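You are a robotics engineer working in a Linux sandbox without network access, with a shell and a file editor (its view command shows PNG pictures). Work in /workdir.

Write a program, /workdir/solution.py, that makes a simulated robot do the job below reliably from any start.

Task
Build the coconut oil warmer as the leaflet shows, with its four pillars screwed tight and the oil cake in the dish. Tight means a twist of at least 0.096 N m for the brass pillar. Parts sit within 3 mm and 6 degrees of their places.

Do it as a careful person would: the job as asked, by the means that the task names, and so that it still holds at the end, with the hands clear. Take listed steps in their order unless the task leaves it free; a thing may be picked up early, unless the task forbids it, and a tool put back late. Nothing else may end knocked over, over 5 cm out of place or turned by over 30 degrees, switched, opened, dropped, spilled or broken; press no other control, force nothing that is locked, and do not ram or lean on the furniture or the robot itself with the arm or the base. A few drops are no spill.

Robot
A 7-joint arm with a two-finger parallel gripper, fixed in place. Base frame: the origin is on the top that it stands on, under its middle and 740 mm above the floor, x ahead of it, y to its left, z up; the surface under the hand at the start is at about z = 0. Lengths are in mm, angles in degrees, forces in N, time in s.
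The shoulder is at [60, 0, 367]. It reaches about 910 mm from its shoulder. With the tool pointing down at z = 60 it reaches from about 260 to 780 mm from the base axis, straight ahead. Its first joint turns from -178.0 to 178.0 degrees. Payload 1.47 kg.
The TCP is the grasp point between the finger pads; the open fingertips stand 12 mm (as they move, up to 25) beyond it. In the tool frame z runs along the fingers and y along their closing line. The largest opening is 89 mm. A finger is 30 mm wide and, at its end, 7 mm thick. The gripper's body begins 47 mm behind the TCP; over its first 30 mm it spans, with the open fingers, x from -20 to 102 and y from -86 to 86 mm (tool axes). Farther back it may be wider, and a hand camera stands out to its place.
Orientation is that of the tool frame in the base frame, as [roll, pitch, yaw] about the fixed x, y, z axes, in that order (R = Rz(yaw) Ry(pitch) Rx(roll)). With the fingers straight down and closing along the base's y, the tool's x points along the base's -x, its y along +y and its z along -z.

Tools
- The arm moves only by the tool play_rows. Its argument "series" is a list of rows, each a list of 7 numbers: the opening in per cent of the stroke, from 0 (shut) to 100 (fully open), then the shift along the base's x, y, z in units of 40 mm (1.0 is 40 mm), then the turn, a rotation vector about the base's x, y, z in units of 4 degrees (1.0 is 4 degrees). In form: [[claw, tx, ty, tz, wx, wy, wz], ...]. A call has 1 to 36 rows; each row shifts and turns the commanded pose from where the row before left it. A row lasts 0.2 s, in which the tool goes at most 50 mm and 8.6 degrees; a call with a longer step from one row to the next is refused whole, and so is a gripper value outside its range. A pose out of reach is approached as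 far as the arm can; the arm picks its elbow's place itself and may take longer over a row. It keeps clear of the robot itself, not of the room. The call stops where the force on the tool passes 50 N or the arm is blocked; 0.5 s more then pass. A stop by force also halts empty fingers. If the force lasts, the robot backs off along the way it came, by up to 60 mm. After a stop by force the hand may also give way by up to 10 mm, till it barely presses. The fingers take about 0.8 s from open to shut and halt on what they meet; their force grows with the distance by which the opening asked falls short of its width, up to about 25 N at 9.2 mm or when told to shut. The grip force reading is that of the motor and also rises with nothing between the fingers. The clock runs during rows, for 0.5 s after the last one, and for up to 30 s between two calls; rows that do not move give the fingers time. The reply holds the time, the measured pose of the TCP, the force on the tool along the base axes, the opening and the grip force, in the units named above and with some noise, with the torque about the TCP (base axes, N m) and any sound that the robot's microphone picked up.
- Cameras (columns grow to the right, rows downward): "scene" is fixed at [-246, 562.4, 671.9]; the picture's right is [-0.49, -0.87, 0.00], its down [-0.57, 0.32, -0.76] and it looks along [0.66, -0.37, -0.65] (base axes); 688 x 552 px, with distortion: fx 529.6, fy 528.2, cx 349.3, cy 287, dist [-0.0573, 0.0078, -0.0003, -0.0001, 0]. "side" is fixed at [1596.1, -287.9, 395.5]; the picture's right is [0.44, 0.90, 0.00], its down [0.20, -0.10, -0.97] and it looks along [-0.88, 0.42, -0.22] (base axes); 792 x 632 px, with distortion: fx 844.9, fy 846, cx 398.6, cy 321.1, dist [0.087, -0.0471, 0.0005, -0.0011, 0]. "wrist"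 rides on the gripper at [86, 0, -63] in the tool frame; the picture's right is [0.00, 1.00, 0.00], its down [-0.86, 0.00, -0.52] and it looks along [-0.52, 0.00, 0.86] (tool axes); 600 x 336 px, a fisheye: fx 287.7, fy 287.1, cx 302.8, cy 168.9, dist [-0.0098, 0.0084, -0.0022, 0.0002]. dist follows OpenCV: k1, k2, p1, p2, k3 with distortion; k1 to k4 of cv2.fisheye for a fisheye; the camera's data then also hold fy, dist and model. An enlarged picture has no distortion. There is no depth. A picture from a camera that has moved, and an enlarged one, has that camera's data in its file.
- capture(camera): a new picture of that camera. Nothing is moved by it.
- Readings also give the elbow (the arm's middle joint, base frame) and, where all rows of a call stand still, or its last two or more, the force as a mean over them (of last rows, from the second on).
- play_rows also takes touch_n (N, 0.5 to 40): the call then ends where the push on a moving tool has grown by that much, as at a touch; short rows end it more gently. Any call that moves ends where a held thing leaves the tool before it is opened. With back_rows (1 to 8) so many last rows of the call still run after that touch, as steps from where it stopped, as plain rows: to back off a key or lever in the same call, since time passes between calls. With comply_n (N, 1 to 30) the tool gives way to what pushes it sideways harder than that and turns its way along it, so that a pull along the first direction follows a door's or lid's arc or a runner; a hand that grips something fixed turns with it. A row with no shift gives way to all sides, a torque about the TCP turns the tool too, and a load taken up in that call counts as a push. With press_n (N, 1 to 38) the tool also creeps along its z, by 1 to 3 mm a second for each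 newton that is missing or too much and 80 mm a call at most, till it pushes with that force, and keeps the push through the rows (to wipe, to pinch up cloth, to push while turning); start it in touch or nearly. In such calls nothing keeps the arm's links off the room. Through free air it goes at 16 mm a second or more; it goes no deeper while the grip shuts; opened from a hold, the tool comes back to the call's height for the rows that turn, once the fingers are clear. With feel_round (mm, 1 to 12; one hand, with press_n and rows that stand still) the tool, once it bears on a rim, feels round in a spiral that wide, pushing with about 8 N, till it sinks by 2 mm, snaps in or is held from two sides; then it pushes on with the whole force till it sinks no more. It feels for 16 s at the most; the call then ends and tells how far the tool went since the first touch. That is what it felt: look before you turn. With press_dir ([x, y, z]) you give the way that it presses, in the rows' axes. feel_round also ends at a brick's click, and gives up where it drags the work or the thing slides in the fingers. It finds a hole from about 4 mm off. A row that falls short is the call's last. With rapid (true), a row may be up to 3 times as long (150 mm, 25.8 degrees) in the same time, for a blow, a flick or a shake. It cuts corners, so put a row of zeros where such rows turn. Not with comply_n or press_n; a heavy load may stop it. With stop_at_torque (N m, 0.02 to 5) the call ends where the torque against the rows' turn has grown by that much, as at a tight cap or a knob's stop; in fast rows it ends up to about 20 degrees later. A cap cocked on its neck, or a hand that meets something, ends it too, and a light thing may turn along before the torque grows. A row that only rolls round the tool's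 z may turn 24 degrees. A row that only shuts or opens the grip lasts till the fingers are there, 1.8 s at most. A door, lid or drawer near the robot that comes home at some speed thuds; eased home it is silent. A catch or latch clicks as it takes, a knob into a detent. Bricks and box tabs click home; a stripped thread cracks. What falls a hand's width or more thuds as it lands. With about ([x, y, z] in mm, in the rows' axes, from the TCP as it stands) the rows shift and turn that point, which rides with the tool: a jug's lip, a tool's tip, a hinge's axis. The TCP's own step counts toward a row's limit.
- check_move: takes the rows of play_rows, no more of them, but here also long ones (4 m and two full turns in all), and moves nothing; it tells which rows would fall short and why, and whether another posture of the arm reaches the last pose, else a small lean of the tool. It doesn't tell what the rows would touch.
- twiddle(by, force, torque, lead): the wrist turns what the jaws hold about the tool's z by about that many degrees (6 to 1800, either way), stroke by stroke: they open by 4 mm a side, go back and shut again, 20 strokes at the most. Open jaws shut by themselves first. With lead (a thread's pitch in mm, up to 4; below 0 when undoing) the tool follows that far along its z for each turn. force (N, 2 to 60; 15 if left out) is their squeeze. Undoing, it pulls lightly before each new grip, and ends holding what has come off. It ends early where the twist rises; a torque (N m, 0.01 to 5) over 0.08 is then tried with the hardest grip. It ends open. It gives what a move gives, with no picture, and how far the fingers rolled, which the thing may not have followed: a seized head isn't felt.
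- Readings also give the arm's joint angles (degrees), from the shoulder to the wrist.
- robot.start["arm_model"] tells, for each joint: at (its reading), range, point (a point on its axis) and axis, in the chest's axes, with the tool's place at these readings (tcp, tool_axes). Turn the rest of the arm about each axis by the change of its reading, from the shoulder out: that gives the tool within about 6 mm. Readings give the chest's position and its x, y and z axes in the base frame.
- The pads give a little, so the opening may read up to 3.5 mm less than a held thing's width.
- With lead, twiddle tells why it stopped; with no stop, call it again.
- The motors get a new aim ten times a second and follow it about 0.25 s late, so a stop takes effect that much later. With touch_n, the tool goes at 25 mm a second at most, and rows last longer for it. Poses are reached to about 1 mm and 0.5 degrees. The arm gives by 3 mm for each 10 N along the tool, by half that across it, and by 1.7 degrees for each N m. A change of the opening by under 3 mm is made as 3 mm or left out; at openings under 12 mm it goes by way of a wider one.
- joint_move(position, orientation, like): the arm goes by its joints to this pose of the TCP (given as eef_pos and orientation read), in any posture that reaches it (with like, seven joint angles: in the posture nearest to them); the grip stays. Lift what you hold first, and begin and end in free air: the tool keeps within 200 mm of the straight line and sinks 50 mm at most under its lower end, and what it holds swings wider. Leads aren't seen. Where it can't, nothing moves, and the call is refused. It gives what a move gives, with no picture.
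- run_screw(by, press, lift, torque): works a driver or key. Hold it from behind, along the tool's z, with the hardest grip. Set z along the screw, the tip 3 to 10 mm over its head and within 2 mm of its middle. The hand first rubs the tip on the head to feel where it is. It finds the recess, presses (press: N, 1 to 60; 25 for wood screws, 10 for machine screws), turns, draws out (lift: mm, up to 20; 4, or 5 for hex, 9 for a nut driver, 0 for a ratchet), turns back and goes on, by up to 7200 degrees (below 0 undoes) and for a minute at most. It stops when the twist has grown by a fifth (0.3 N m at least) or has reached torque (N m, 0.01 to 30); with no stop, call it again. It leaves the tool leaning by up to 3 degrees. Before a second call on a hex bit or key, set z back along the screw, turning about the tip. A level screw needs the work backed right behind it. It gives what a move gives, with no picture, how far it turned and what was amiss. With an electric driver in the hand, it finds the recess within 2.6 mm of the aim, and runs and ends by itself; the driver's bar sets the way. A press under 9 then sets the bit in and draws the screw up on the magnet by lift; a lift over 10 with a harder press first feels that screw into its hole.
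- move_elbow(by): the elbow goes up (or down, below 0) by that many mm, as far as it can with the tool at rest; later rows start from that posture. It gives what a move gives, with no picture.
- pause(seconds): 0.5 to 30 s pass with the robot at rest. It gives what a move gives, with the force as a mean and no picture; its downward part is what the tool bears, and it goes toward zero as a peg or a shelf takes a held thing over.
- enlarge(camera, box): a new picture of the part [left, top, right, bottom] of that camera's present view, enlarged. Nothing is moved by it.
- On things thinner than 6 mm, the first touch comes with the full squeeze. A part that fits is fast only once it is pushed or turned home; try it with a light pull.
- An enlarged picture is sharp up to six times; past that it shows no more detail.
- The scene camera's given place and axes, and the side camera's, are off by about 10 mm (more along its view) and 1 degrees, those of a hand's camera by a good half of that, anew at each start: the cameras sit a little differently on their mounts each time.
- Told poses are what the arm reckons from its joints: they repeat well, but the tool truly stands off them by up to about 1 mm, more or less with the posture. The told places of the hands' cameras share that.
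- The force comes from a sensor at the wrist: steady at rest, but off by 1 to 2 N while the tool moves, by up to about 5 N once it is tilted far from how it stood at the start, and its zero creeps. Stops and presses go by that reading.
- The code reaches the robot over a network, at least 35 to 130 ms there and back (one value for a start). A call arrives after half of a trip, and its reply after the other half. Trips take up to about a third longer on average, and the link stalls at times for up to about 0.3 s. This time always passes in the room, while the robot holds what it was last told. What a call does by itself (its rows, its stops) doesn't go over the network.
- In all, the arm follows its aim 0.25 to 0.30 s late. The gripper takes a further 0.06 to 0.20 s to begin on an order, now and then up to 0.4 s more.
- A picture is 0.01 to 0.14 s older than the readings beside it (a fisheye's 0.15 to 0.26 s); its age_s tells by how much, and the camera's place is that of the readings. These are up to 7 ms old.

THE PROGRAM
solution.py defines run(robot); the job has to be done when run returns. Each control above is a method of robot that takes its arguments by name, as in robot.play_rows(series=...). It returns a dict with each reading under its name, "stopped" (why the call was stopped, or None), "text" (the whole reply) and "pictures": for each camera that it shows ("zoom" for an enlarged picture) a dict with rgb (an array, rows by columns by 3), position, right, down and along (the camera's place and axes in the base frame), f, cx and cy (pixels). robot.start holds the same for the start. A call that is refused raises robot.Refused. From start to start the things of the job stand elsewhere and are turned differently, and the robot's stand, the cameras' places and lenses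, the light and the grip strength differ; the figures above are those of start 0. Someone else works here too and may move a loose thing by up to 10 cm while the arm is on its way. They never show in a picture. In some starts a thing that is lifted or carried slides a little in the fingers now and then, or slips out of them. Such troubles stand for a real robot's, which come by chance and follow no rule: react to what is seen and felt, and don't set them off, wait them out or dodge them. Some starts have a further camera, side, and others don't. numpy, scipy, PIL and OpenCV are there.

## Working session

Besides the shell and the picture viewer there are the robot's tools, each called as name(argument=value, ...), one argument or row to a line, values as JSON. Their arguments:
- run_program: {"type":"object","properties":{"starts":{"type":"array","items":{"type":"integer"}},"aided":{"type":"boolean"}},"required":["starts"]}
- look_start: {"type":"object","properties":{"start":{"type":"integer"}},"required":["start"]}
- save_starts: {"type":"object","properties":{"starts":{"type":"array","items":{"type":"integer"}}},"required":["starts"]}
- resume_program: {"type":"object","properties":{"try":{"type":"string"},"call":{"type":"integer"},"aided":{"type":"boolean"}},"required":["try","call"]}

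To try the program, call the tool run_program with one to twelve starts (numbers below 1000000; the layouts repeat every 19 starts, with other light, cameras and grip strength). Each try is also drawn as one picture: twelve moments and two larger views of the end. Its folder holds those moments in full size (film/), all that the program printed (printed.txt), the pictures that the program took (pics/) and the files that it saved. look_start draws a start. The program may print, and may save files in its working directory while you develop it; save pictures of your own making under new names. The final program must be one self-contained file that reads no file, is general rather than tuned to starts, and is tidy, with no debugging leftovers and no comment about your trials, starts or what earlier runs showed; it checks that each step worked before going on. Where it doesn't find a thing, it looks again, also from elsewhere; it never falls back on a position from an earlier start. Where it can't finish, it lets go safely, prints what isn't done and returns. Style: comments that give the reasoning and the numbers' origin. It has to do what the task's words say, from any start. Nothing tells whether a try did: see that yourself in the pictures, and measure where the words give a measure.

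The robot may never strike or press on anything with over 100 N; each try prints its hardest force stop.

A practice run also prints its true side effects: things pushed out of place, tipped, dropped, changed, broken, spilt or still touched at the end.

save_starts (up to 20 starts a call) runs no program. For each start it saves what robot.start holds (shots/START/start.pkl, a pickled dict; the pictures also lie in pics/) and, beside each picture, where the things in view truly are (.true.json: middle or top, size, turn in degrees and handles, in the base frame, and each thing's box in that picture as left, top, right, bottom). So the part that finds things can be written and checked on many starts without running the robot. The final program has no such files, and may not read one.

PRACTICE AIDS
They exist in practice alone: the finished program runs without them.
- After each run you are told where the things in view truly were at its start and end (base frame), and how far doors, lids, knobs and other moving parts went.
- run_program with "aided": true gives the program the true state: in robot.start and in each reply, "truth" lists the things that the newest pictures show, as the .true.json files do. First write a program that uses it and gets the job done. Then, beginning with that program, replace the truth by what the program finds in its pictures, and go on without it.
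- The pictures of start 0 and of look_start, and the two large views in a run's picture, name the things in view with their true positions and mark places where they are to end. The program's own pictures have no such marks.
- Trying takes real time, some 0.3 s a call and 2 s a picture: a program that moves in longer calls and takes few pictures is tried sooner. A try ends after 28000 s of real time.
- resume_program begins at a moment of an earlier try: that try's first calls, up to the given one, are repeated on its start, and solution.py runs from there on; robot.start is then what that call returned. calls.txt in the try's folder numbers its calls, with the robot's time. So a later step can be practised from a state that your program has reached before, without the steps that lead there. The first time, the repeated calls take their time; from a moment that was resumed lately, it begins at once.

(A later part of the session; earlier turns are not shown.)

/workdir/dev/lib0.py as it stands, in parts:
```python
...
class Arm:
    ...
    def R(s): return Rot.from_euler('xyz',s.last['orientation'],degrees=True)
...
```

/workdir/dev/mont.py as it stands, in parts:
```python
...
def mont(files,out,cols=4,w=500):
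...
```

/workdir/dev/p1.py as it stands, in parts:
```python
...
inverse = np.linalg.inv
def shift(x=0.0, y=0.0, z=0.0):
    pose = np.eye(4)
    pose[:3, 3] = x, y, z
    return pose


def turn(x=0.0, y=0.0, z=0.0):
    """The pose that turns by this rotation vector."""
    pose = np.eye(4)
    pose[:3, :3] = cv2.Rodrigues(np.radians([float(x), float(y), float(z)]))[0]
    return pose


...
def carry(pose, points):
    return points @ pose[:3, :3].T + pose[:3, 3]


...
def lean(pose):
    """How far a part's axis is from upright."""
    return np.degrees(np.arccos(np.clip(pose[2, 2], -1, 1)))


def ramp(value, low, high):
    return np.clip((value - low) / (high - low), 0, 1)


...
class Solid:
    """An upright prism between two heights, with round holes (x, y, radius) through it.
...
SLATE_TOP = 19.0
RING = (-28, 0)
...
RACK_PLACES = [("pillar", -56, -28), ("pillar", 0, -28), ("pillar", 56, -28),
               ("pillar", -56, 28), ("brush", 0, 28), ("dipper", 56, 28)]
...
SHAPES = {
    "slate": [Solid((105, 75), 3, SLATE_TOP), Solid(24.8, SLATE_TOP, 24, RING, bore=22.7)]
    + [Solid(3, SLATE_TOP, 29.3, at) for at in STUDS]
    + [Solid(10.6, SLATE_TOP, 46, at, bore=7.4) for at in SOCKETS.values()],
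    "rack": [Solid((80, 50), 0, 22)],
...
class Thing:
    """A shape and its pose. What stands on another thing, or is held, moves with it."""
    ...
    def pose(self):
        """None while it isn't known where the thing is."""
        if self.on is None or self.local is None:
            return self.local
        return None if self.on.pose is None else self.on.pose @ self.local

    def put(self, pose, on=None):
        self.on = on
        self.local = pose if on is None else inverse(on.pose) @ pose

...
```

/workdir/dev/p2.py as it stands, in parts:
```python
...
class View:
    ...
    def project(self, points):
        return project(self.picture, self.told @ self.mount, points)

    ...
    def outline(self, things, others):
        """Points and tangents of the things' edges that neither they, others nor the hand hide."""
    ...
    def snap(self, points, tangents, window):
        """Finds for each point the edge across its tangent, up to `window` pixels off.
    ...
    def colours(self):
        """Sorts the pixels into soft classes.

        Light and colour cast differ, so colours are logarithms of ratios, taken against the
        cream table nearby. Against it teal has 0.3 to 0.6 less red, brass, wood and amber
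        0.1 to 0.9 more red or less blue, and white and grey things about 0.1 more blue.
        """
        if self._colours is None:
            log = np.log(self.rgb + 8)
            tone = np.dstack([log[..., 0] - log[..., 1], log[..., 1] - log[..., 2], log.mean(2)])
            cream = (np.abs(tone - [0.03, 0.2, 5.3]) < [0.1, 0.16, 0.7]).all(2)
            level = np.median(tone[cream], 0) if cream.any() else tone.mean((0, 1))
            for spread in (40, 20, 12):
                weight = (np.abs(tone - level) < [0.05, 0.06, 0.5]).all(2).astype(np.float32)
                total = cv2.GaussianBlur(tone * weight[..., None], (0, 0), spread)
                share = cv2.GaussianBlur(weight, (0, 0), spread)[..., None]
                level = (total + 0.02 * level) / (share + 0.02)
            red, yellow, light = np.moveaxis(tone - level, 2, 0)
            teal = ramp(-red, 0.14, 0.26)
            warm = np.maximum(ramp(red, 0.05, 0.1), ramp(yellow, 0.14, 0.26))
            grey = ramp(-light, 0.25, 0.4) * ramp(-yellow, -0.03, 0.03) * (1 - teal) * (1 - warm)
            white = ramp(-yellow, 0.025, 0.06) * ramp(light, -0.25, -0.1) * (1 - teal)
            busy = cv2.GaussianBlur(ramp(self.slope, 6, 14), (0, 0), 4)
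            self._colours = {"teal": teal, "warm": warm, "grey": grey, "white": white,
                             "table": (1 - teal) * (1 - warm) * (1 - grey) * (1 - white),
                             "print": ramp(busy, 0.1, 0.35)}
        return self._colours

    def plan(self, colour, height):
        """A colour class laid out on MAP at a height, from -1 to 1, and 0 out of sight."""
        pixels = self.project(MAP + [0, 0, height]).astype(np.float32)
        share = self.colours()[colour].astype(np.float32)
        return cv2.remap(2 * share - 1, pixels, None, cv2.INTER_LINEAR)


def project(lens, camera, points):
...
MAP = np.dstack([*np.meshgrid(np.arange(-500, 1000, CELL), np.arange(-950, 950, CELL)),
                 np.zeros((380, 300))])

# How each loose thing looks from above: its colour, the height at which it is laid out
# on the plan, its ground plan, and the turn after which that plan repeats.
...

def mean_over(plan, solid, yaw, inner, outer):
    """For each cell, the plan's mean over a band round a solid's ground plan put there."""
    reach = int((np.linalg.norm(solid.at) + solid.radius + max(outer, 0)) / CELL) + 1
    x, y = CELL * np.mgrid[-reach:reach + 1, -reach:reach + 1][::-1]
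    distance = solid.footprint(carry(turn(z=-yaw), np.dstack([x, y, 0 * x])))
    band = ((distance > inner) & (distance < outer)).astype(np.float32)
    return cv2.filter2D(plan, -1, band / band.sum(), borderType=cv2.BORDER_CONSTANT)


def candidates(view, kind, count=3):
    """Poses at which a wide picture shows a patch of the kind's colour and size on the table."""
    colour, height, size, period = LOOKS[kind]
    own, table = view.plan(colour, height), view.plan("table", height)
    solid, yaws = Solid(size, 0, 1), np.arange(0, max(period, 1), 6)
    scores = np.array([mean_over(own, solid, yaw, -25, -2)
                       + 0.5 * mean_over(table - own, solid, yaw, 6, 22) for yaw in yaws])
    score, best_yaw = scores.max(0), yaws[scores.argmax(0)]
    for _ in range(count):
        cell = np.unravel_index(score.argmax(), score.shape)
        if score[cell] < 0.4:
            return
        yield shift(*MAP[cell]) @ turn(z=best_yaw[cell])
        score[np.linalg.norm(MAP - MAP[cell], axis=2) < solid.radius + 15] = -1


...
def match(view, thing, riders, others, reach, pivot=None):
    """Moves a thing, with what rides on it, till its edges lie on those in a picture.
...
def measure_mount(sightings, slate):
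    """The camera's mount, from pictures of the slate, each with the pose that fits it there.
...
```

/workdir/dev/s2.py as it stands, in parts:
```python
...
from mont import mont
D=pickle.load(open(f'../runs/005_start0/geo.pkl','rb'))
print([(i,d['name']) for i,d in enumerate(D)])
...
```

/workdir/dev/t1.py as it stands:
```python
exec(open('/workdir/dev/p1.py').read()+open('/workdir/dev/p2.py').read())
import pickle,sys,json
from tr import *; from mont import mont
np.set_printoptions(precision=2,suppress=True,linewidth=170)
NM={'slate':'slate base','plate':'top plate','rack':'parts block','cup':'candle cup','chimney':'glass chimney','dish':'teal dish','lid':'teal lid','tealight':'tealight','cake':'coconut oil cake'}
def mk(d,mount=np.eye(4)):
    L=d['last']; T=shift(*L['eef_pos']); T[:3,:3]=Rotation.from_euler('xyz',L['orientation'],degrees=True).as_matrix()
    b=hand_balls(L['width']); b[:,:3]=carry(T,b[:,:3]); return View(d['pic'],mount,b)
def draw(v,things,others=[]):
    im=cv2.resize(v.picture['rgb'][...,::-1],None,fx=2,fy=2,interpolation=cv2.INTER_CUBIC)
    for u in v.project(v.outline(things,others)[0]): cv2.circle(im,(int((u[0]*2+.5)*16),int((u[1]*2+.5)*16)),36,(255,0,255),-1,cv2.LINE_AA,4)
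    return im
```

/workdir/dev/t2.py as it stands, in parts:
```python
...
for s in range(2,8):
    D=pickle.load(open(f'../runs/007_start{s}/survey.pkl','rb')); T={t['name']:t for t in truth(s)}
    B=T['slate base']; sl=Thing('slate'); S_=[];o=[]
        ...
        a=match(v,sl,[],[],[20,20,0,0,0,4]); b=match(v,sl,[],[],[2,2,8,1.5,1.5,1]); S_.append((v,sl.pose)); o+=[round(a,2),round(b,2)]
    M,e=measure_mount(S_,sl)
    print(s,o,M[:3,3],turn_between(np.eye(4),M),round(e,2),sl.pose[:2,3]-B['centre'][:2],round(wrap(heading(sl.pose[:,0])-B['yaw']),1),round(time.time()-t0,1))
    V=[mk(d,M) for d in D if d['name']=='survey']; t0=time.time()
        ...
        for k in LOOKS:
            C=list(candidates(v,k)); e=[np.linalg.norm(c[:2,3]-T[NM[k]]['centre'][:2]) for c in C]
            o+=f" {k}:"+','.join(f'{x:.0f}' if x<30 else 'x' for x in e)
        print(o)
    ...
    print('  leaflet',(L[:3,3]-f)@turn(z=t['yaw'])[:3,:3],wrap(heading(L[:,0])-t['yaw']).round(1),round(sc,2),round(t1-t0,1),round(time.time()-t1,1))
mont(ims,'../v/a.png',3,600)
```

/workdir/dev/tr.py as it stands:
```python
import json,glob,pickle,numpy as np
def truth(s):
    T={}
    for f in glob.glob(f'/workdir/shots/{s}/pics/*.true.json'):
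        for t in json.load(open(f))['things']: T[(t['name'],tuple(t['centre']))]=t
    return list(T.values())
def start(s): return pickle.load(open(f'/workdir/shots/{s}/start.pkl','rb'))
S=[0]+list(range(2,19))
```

View /workdir/v/a.png

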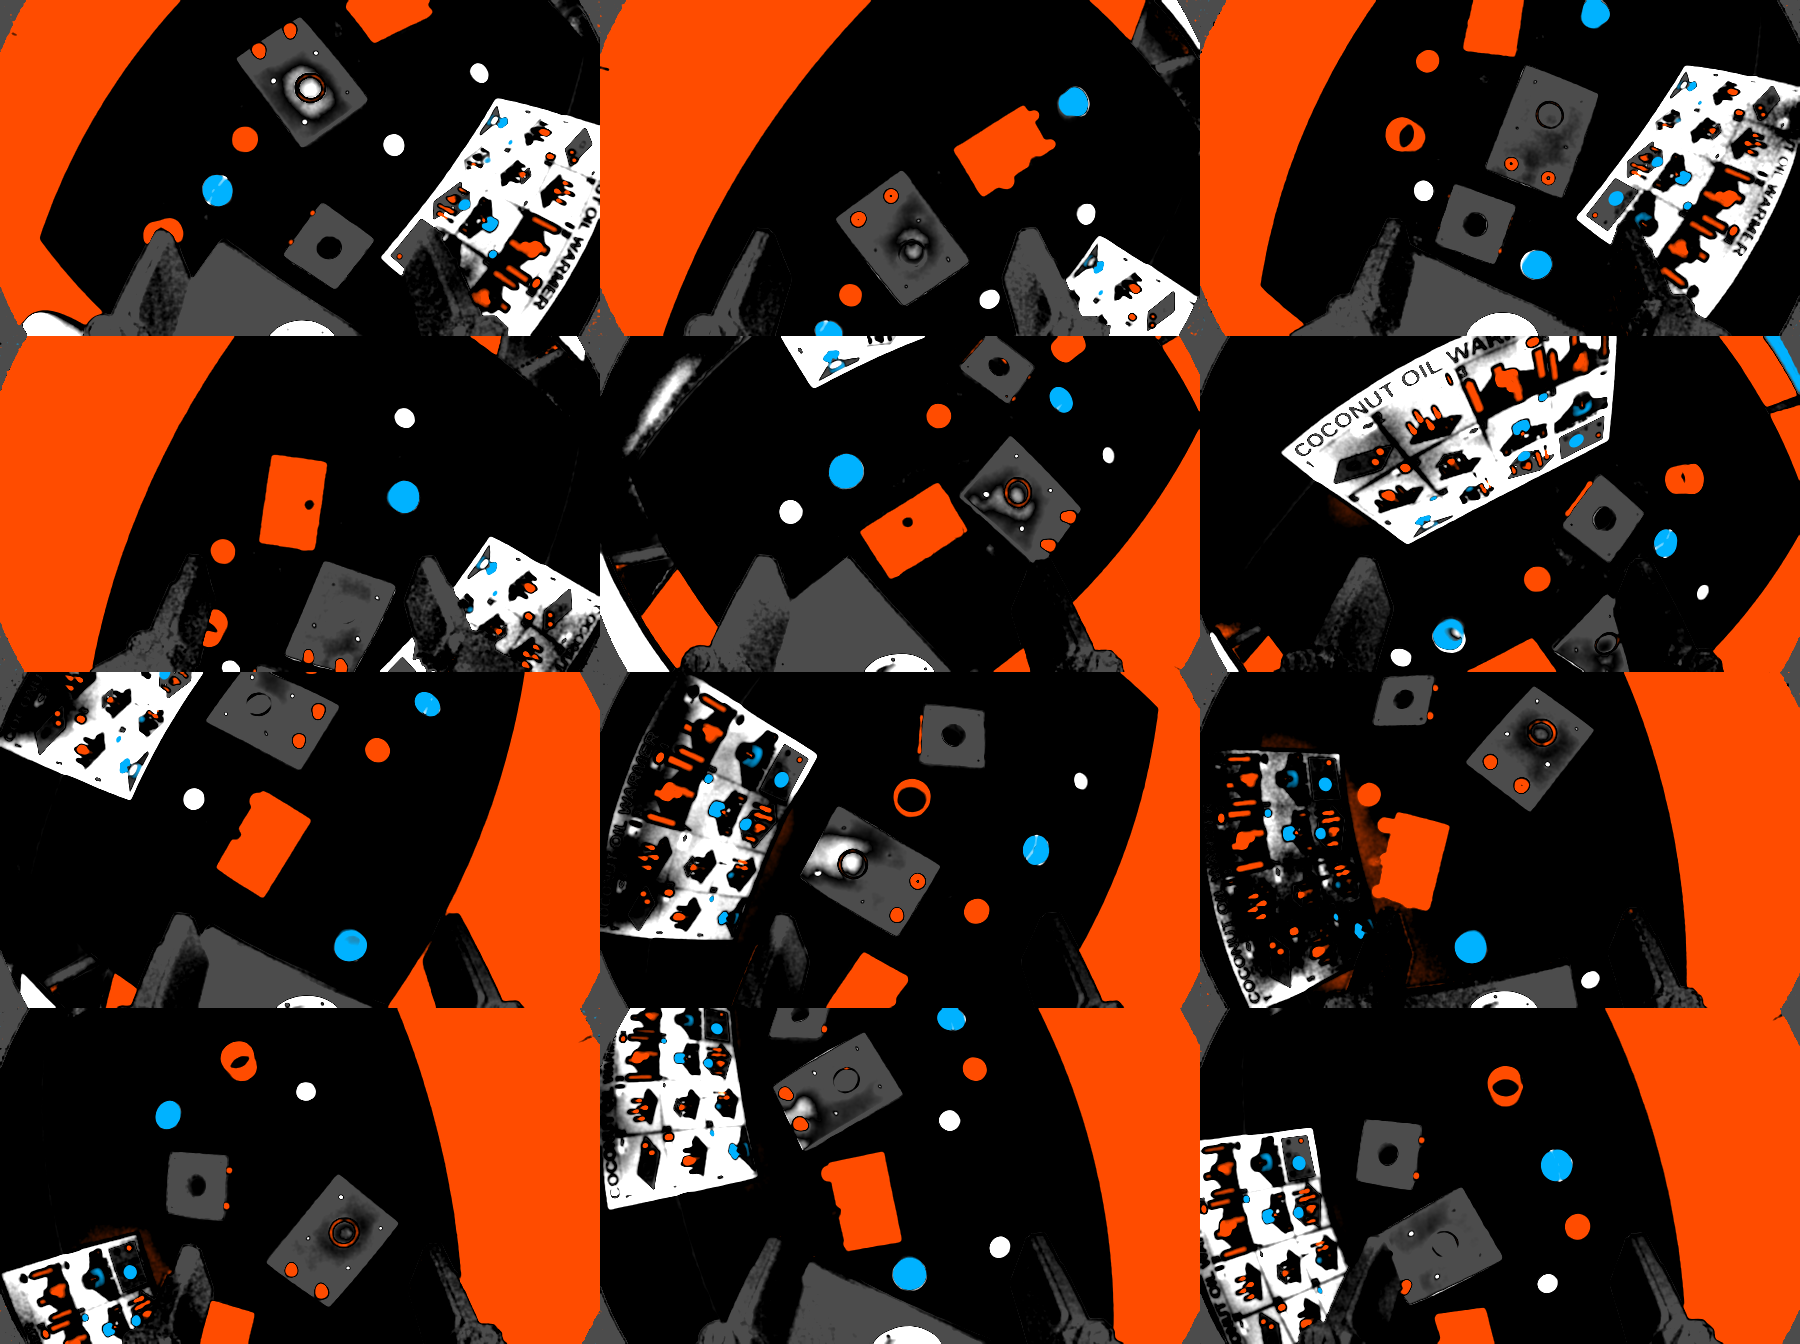

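```bash
cd /workdir/dev; python3 - <<'E'
s=open('p2.py').read()
s=s.replace('''            cream = (np.abs(tone - [0.03, 0.2, 5.3]) < [0.1, 0.16, 0.7]).all(2)
            level = np.median(tone[cream], 0) if cream.any() else tone.mean((0, 1))
            for spread in (40, 20, 12):
                weight = (np.abs(tone - level) < [0.05, 0.06, 0.5]).all(2).astype(np.float32)
                total = cv2.GaussianBlur(tone * weight[..., None], (0, 0), spread)
                share = cv2.GaussianBlur(weight, (0, 0), spread)[..., None]
                level = (total + 0.02 * level) / (share + 0.02)
''','''            busy = cv2.GaussianBlur(ramp(self.slope, 6, 14), (0, 0), 4)
            cream = (np.abs(tone - [0.03, 0.2, 5.3]) < [0.1, 0.16, 0.7]).all(2) & (busy < 0.03)
            level = np.median(tone[cream], 0) if cream.any() else tone.mean((0, 1))
            for spread in (40, 20):
                bare = (np.abs(tone - level) < [0.05, 0.06, 0.5]).all(2) & (busy < 0.03)
                total = cv2.GaussianBlur(tone * bare[..., None], (0, 0), spread)
                share = cv2.GaussianBlur(bare.astype(np.float32), (0, 0), spread)[..., None]
                level = (total + 0.05 * level) / (share + 0.05)
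''').replace('''(1 - teal)
            busy = cv2.GaussianBlur(ramp(self.slope, 6, 14), (0, 0), 4)
''','''(1 - teal)
''').replace("grey = ramp(-light, 0.25, 0.4) * ramp(-yellow, -0.03, 0.03) * (1 - teal) * (1 - warm)",
"grey = np.maximum(ramp(-light, 0.25, 0.4) * ramp(-yellow, -0.03, 0.03),\n                              ramp(-light, 0.8, 1.0)) * (1 - teal) * (1 - warm)")
s=s.replace('''    scores = np.array([mean_over(own, solid, yaw, -25, -2)
                       + 0.5 * mean_over(table - own, solid, yaw, 6, 22) for yaw in yaws])''','''    scores = np.array([(1 + mean_over(own, solid, yaw, -25, -2))
                       * np.maximum(mean_over(table - own, solid, yaw, 6, 22), 0) / 4
                       for yaw in yaws])''').replace("yield shift(*MAP[cell]) @ turn(z=best_yaw[cell])","yield shift(*MAP[cell]) @ turn(z=best_yaw[cell]), score[cell]").replace("score[cell] < 0.4","score[cell] < 0.25")
open('p2.py','w').write(s)
s=open('t2.py').read()
s=s.replace("    M,e=measure_mount(S_,sl)\n","""    M,e=measure_mount(S_,sl); P=sl.pose; S2=[];o=[round(e,2)]
    for v,_ in S_:
        v.mount=M; sl.put(P); o.append(round(match(v,sl,[],[],[3,3,3,1,1,1]),2)); S2.append((v,sl.pose))
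    M,e=measure_mount(S2,sl); P=sl.pose
    for v,_ in S_:
        v.mount=M; sl.put(P); a=match(v,sl,[],[],[3,3,0,0,0,1]); o.append((round(a,2),*(sl.pose[:2,3]-P[:2,3]).round(2).tolist()))
    sl.put(P)
""").replace("np.linalg.norm(c[:2,3]-","np.linalg.norm(c[0][:2,3]-").replace("f'{x:.0f}' if x<30 else 'x' for x in e","('' if x<30 else 'x')+f'{c[1]*100:.0f}' for x,c in zip(e,C)")
open('t2.py','w').write(s)
E
python3 t2.py
```

```text
2 [np.float64(0.21), 0.86, 0.89, 0.84, 0.8, 0.81, (0.86, 0.05, -0.15), (0.87, -0.03, 0.06), (0.82, 0.09, 0.13), (0.8, -0.03, -0.07), (0.81, -0.14, 0.04)] [3.82 1.75 3.78] [ 0.33 -0.05  0.5 ] 0.21 [0.22 0.76] 0.2 2.4
 slate:91,x35 plate:94 rack:48 cup:100,x49,x32 chimney:x63,32 dish:x93 lid:94 tealight:100,x94,x29 cake:x100,99,x28
 slate:95,x41,x32 plate:x42,x39 rack:89 cup:100,x32 chimney:x61 dish:89,x45 lid:x78,48 tealight:x100,94,x25 cake:100,x92,x27
  leaflet [-6.49 -8.98  0.  ] -1.5 6.54 2.4 2.7
3 [np.float64(0.47), 0.88, 0.79, 0.79, 0.85, 0.85, (0.87, 0.05, -0.02), (0.76, 0.08, 0.02), (0.79, 0.09, -0.09), (0.86, -0.19, -0.05), (0.85, 0.02, 0.08)] [ -4.44   0.95 -11.5 ] [-0.28  0.16 -0.67] 0.24 [-1.07 -0.44] -0.3 2.5
 slate:96,x29 plate:97 rack:57 cup:100,x59,x51 chimney:x66,64,x26 dish:x94,73 lid:97,x65 tealight:99,x31,x30 cake:x99,x31,x30
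 slate:80,x34 plate:x32,x28 rack:98 cup:100,x43,x35 chimney:x65,30 dish:100 lid:x98 tealight:x100,58,x27 cake:100,x56,x27
  leaflet [-2.33 -3.16  0.  ] 1.5 7.95 2.4 2.5
4 [np.float64(0.22), 0.79, 0.85, 0.8, 0.88, 0.84, (0.79, 0.03, 0.09), (0.84, 0.03, -0.03), (0.78, 0.03, 0.08), (0.88, -0.01, -0.08), (0.85, -0.07, 0.02)] [-1.15  3.68  8.  ] [-0.5   0.43 -0.77] 0.22 [ 0.67 -0.27] -0.1 2.2
 slate:73,x30,x29 plate:84,x32,x28 rack:99,x29 cup:100,x38,x32 chimney:x60,44 dish:100,x95 lid:x99,98 tealight:x98,92,x29 cake:100,x92,x30
 slate:x40,x32,x29 plate:97,x39,x28 rack:37,x36,x26 cup:100,x49,x42 chimney:x66,57,41 dish:x89,74 lid:93,x69 tealight:x96,95,x44 cake:99,x95,x45
  leaflet [-5.26 -3.79  0.  ] -0.0 7.24 2.3 2.4
5 [np.float64(0.29), 0.86, 0.9, 0.86, 0.84, 0.88, (0.87, -0.0, 0.08), (0.89, 0.08, -0.07), (0.85, 0.02, 0.22), (0.82, 0.16, -0.1), (0.89, -0.33, -0.08)] [-5.69 -2.91  6.68] [ 0.22 -0.01 -0.5 ] 0.31 [-0.93 -0.24] -0.4 2.2
 slate:79,x33 plate:x30,x29 rack:98 cup:100,x27 chimney:x67 dish:96,x91 lid:96,x96 tealight:x100,x28,x27 cake:100,x30,x27
 slate:94,x37,x33 plate:98,x40,x39 rack:54 cup:100,x68,x40 chimney:x66,39,x33 dish:x87 lid:94 tealight:95,x35,x33 cake:x95,x35,x32
  leaflet [-7.73 -2.38  0.  ] -1.0 8.68 2.4 2.6
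6 [np.float64(0.24), 0.9, 0.87, 0.88, 0.85, 0.89, (0.9, 0.02, -0.01), (0.87, 0.02, 0.06), (0.88, -0.24, 0.19), (0.85, 0.11, 0.05), (0.89, 0.01, -0.18)] [-5.6  -4.07 -5.21] [-0.02  0.57 -0.15] 0.24 [-0.16  1.39] 0.6 2.3
 slate:94,x35,x31 plate:83,x42,x36 rack:80 cup:100,x67,x32 chimney:x67,x44,x29 dish:99 lid:x99 tealight:x100,x37,x32 cake:96,x38,x32
 slate:89,x34 plate:97,x34,x29 rack:x27 cup:x64,x53,x52 chimney:63,x39,x26 dish:x93 lid:98 tealight:97,x42,x35 cake:x97,x46,x36
  leaflet [ 1.17 15.41  0.  ] -3.5 6.55 2.4 2.6
7 [np.float64(0.16), 0.8, 0.85, 0.84, 0.86, 0.85, (0.79, 0.01, -0.0), (0.85, 0.08, -0.03), (0.86, -0.01, -0.01), (0.86, -0.07, 0.07), (0.84, -0.01, -0.01)] [-0.29  1.45  2.2 ] [-0.12 -0.26  0.2 ] 0.17 [-0.76 -1.62] -0.1 2.2
 slate:90,x39 plate:44,x37 rack:96 cup:100,x28,x26 chimney:x67 dish:100,x68 lid:x100,69 tealight:x100,97,x30 cake:100,x97,x33
 slate:64,x35,x33 plate:98,x41,x25 rack:37 cup:100,x59,x46 chimney:x66,60 dish:x95 lid:98 tealight:98,x28 cake:x98,x30,x26
  leaflet [-1.73 -2.48  0.  ] -1.0 8.95 2.2 2.4
```

```bash
cd /workdir/dev; python3 - <<'E'
s=open('p2.py').read()
a=s.index("# How each loose thing looks"); b=s.index("def mean_over")
s=s[:a]+'''# How each loose thing looks from above: its colour, the heights between which it is as
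# wide as its ground plan, that ground plan, and the turn after which it repeats.
LOOKS = {"slate": ("grey", (3, 19), (105, 75), 180), "plate": ("grey", (12, 20), (59, 59), 90),
         "rack": ("warm", (0, 22), (80, 50), 180), "cup": ("warm", (0, 14), 21.5, 0),
         "chimney": ("warm", (3, 53), 30, 0), "dish": ("teal", (12, 42), 29, 0),
         "lid": ("teal", (5, 8), 29, 0), "tealight": ("white", (16, 18), 18, 0),
         "cake": ("white", (15, 17), 20, 0)}


'''+s[b:]
s=s.replace('''    colour, height, size, period = LOOKS[kind]
    own, table = view.plan(colour, height), view.plan("table", height)
''','''    colour, heights, size, period = LOOKS[kind]
    # Seen aslant a thing hides the table on one side at its foot, on the other at its top.
    own = np.min([view.plan(colour, height) for height in heights], 0)
    table = np.max([view.plan("table", height) for height in heights], 0)
''').replace("mean_over(own, solid, yaw, -25, -2)","mean_over(own, solid, yaw, -9, -1)").replace("yaw, 6, 22)","yaw, 5, 20)")
open('p2.py','w').write(s)
E
cat > t3.py <<'E'
exec(open('t1.py').read())
ims=[]; R={}; MM={}
for s in range(2,8):
    D=pickle.load(open(f'../runs/007_start{s}/survey.pkl','rb')); T={t['name']:t for t in truth(s)}
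    B=T['slate base']; sl=Thing('slate'); V=[mk(d) for d in D if d['name']=='cal']; P=shift(*B['centre'][:2])@turn(z=B['yaw'])
    for it in range(2):
        S_=[]
        for v in V:
            sl.put(P); match(v,sl,[],[],[20,20,0,0,0,4]); match(v,sl,[],[],[3,3,12,1.5,1.5,1]); S_.append((v,sl.pose))
        M,e=measure_mount(S_,sl); P=sl.pose
        for v in V: v.mount=M
    MM[s]=M
    for v in V:
        p,t=v.outline([sl],[]); f,u,n=v.snap(p,t,2.5); p=p[f]; t=t[f]; L=carry(inverse(P),p); tl=t@P[:3,:3]
        out=np.cross(t,[0,0,-1.]); out*=-1
        for i in range(len(p)):
            if abs(t[i,2])>.5: continue
            g=((v.project(p[i]+.1*out[i])-v.project(p[i]))*n[i]).sum()*10; m=((u[i]-v.project(p[i]))*n[i]).sum()/g
            x,y,z=L[i]
            if abs(abs(x)-105)<.01: k='end'
            elif abs(abs(y)-75)<.01: k='long'
            elif np.hypot(x+28,y)<26: k='ring%d'%np.hypot(x+28,y)
            elif x>60: k='sock%d'%np.hypot(x-80,abs(y)-34)
            else: k='stud'
            R.setdefault((k,round(z)),{}).setdefault(s,[]).append(m)
    if s==5: ims=[draw(V[0],[sl]),draw(V[3],[sl])]
    for v in [mk(d,M) for d in D if d['name']=='survey']:
        C=list(candidates(v,'chimney')); print(s,[(round(float(c[1]),2),round(np.linalg.norm(c[0][:2,3]-T['glass chimney']['centre'][:2]))) for c in C])
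for k in sorted(R): print(k,np.array([np.median(x) for x in R[k].values()]),sum(map(len,R[k].values())))
mont(ims,'../v/a.png',2,950)
E
python3 t3.py
```

```text
2 [(0.32, 238), (0.25, 6)]
2 []
3 [(0.73, 3), (0.25, 135)]
3 [(0.31, 172)]
4 [(0.62, 1), (0.28, 338)]
4 [(0.91, 1), (0.37, 460), (0.31, 346)]
5 [(0.34, 832), (0.28, 242)]
5 [(0.46, 2), (0.29, 241)]
6 []
6 [(0.84, 3)]
7 [(0.26, 296)]
7 [(0.62, 3), (0.31, 290), (0.29, 442)]
('end', 3) [-0.17  0.22 -0.13 -0.08  0.13] 141
('end', 19) [-0.08 -0.02 -0.05 -0.01  0.01 -0.07] 1498
('long', 3) [ 0.05 -0.09  0.    0.17  0.01  0.02] 484
('long', 19) [-0.04 -0.08 -0.   -0.   -0.06 -0.02] 2003
('ring22', 19) [-0.19 -0.12 -0.24 -0.2  -0.16 -0.17] 984
('ring22', 24) [-0.07 -0.09 -0.14 -0.18 -0.13 -0.09] 724
('ring24', 19) [-0.18 -0.45 -0.21 -0.4  -0.24 -0.18] 771
('ring24', 24) [ 0.05  0.06  0.01 -0.01 -0.    0.06] 1089
('sock10', 19) [-0.33 -0.36 -0.27 -0.37 -0.39 -0.31] 806
('sock10', 46) [-0.02 -0.08 -0.15 -0.05 -0.03 -0.04] 1007
('sock7', 19) [-0.28 -0.06 -0.4  -0.44  0.07 -0.23] 168
('sock7', 46) [-0.09  0.01 -0.11 -0.08 -0.21 -0.05] 664
('stud', 19) [-0.73 -0.69 -0.67 -0.62 -0.62 -0.62] 760
('stud', 29) [-0.15 -0.46 -0.2  -0.2  -0.42 -0.39] 698
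```

View /workdir/v/a.png

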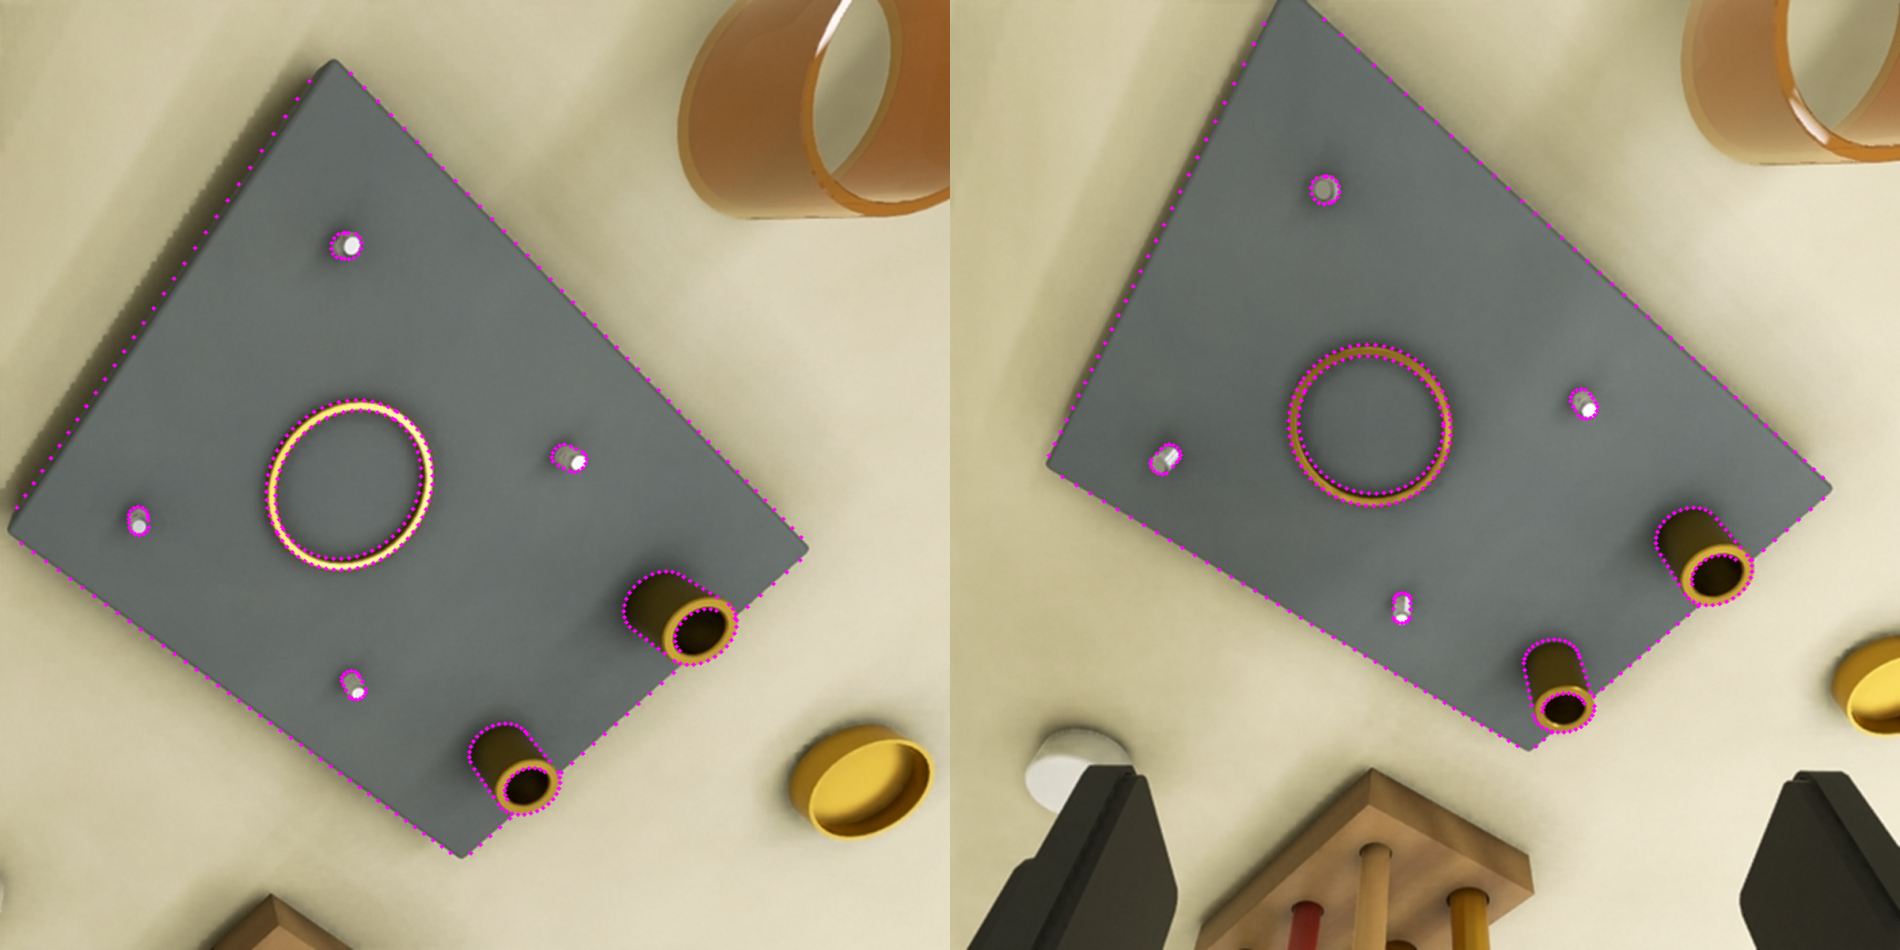

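```bash
cd /workdir/dev; python3 - <<'E'
s=open('p1.py').read()
s=s.replace("Solid(24.8, SLATE_TOP, 24, RING, bore=22.7)","Solid(24.8, 19.5, 24, RING, bore=22.8)").replace("Solid(3, SLATE_TOP, 29.3, at)","Solid(2.6, 19.5, 29.6, at)").replace("Solid(10.6, SLATE_TOP, 46, at, bore=7.4)","Solid(10.5, 19.6, 46, at, bore=7.5)")
open('p1.py','w').write(s)
E
cat > t4.py <<'E'
exec(open('t1.py').read())
D=pickle.load(open(f'../runs/005_start0/geo.pkl','rb')); T={t['name']:t for t in truth(0)}
T['parts block']=dict(centre=[189,314,0],yaw=19)
B=T['slate base']; sl=Thing('slate'); V=[mk(d) for d in D if d['name']=='base']; P=shift(*B['centre'][:2])@turn(z=B['yaw'])
for it in range(2):
    S_=[]
    for v in V:
        sl.put(P); match(v,sl,[],[],[20,20,0,0,0,4]); match(v,sl,[],[],[3,3,12,1.5,1.5,1]); S_.append((v,sl.pose))
    M,e=measure_mount(S_,sl); P=sl.pose
    for v in V: v.mount=M
print(M[:3,3],e); ims=[]
for d in D:
    k=d['name']
    if k not in LOOKS: continue
    v=mk(d,M); t=T[NM[k]]; o=k; t0=time.time()
    for kk in [k]+[x for x in LOOKS if x!=k and LOOKS[x][0]==LOOKS[k][0]]+(['flip'] if k=='rack' else []):
        flip=kk=='flip'; kk=k if flip else kk
        th=Thing(kk,shift(t['centre'][0]+5,t['centre'][1]-4,12*(kk=='plate'))@turn(z=t['yaw']+2+180*flip))
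        rid=[Thing(n,shift(x,y,5),th) for n,x,y in RACK_PLACES] if kk=='rack' else []
        a=match(v,th,rid,[],[12,12,0,0,0,5*(LOOKS[kk][3]>0)]); o+=f' {kk} {a:.2f}'
        if kk==k and not flip:
            o+=f" {th.pose[:2,3]-t['centre'][:2]} {time.time()-t0:.1f}s"; ims.append(draw(v,[th]+rid)); p0=th.pose
            for r in rid:
                q=r.pose; b=match(v,r,[],[th]+[x for x in rid if x is not r],[3,3,0,0,0,0]); o+=f"\n    {r.kind} {b:.2f} {r.pose[:3,3]-q[:3,3]}"
            if not rid:
                b=match(v,th,rid,[],[3,3,6,5,5,0],shift(*p0[:3,3])); o+=f" free {b:.2f} {th.pose[:3,3]-p0[:3,3]} {lean(th.pose):.1f} |"
    print(o)
mont([ims[i] for i in (0,2,4,6,8,10,13,15)],'../v/a.png',4,490)
E
python3 t4.py
```

```text
[-5.11  0.51  2.74] 0.26715392748925576
tealight tealight 0.99 [-1.07  1.11] 0.1s free 0.98 [ 0.26 -0.37  0.34] 1.8 | cake 0.62
tealight tealight 0.94 [-0.53 -0.1 ] 0.0s free 0.97 [0.16 0.41 0.33] 1.7 | cake 0.50
dish dish 0.82 [0.3  0.23] 0.0s free 1.00 [-0.32 -0.54 -1.12] 0.3 | lid 0.35
dish dish 0.88 [-0.21  0.21] 0.1s free 0.94 [-1.19  1.86 -2.14] 1.5 | lid 0.40
cup cup 0.83 [-1.56 -0.38] 0.0s free 0.99 [1.02 0.43 2.07] 1.0 | rack 0.19 chimney 0.30
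cup cup 0.98 [-0.43  0.06] 0.0s free 0.99 [-0.22  0.62  1.97] 0.2 | rack 0.27 chimney 0.25
rack rack 0.80 [-1.06  0.86] 0.2s
    pillar 0.65 [-0.11 -0.01  0.  ]
    pillar 0.92 [-0.01 -0.06  0.  ]
    pillar 0.89 [ 0.18 -0.13  0.  ]
    pillar 0.83 [-0.07  0.02  0.  ]
    brush 0.93 [0.17 1.7  0.  ]
    dipper 0.47 [ 0.88 -0.61  0.  ] cup 0.14 chimney 0.15 rack 0.44
rack rack 0.82 [-1.19  0.38] 0.2s
    pillar 0.83 [-0.01  0.01  0.  ]
    pillar 0.78 [0.16 0.03 0.  ]
    pillar 0.83 [-0.05 -0.02  0.  ]
    pillar 0.82 [0.15 0.04 0.  ]
    brush 0.86 [ 1.57 -0.47  0.  ]
    dipper 0.59 [ 0.2 -0.1  0. ] cup 0.18 chimney 0.15 rack 0.46
cake cake 0.87 [-0.55  0.35] 0.0s free 1.00 [-0.86 -0.54 -1.15] 3.2 | tealight 0.53
cake cake 0.87 [-0.66  0.8 ] 0.0s free 1.00 [ 0.84 -0.44 -0.78] 3.8 | tealight 0.39
plate plate 0.80 [-0.44  0.72] 0.1s free 0.77 [-0.01 -0.09 -0.4 ] 0.1 | slate 0.09
plate plate 0.83 [-1.09  0.66] 0.1s free 0.77 [-0.12 -0.1  -0.47] 0.0 | slate 0.15
plate plate 0.81 [-1.06  0.9 ] 0.1s free 0.81 [ 0.14  0.13 -0.78] 0.1 | slate 0.08
lid lid 0.95 [-1.79  0.56] 0.0s free 0.99 [ 0.14  1.14 -2.25] 1.0 | dish 0.32
lid lid 0.95 [-1.86  0.9 ] 0.0s free 0.99 [-0.01  0.72 -1.46] 1.1 | dish 0.46
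chimney chimney 1.00 [-0.19 -0.49] 0.0s free 0.87 [ 0.37 -0.08  0.08] 0.4 | rack 0.03 cup 0.29
chimney chimney 0.95 [-0.49 -0.16] 0.0s free 0.97 [ 0.49  0.4  -0.29] 0.6 | rack 0.11 cup 0.30
```

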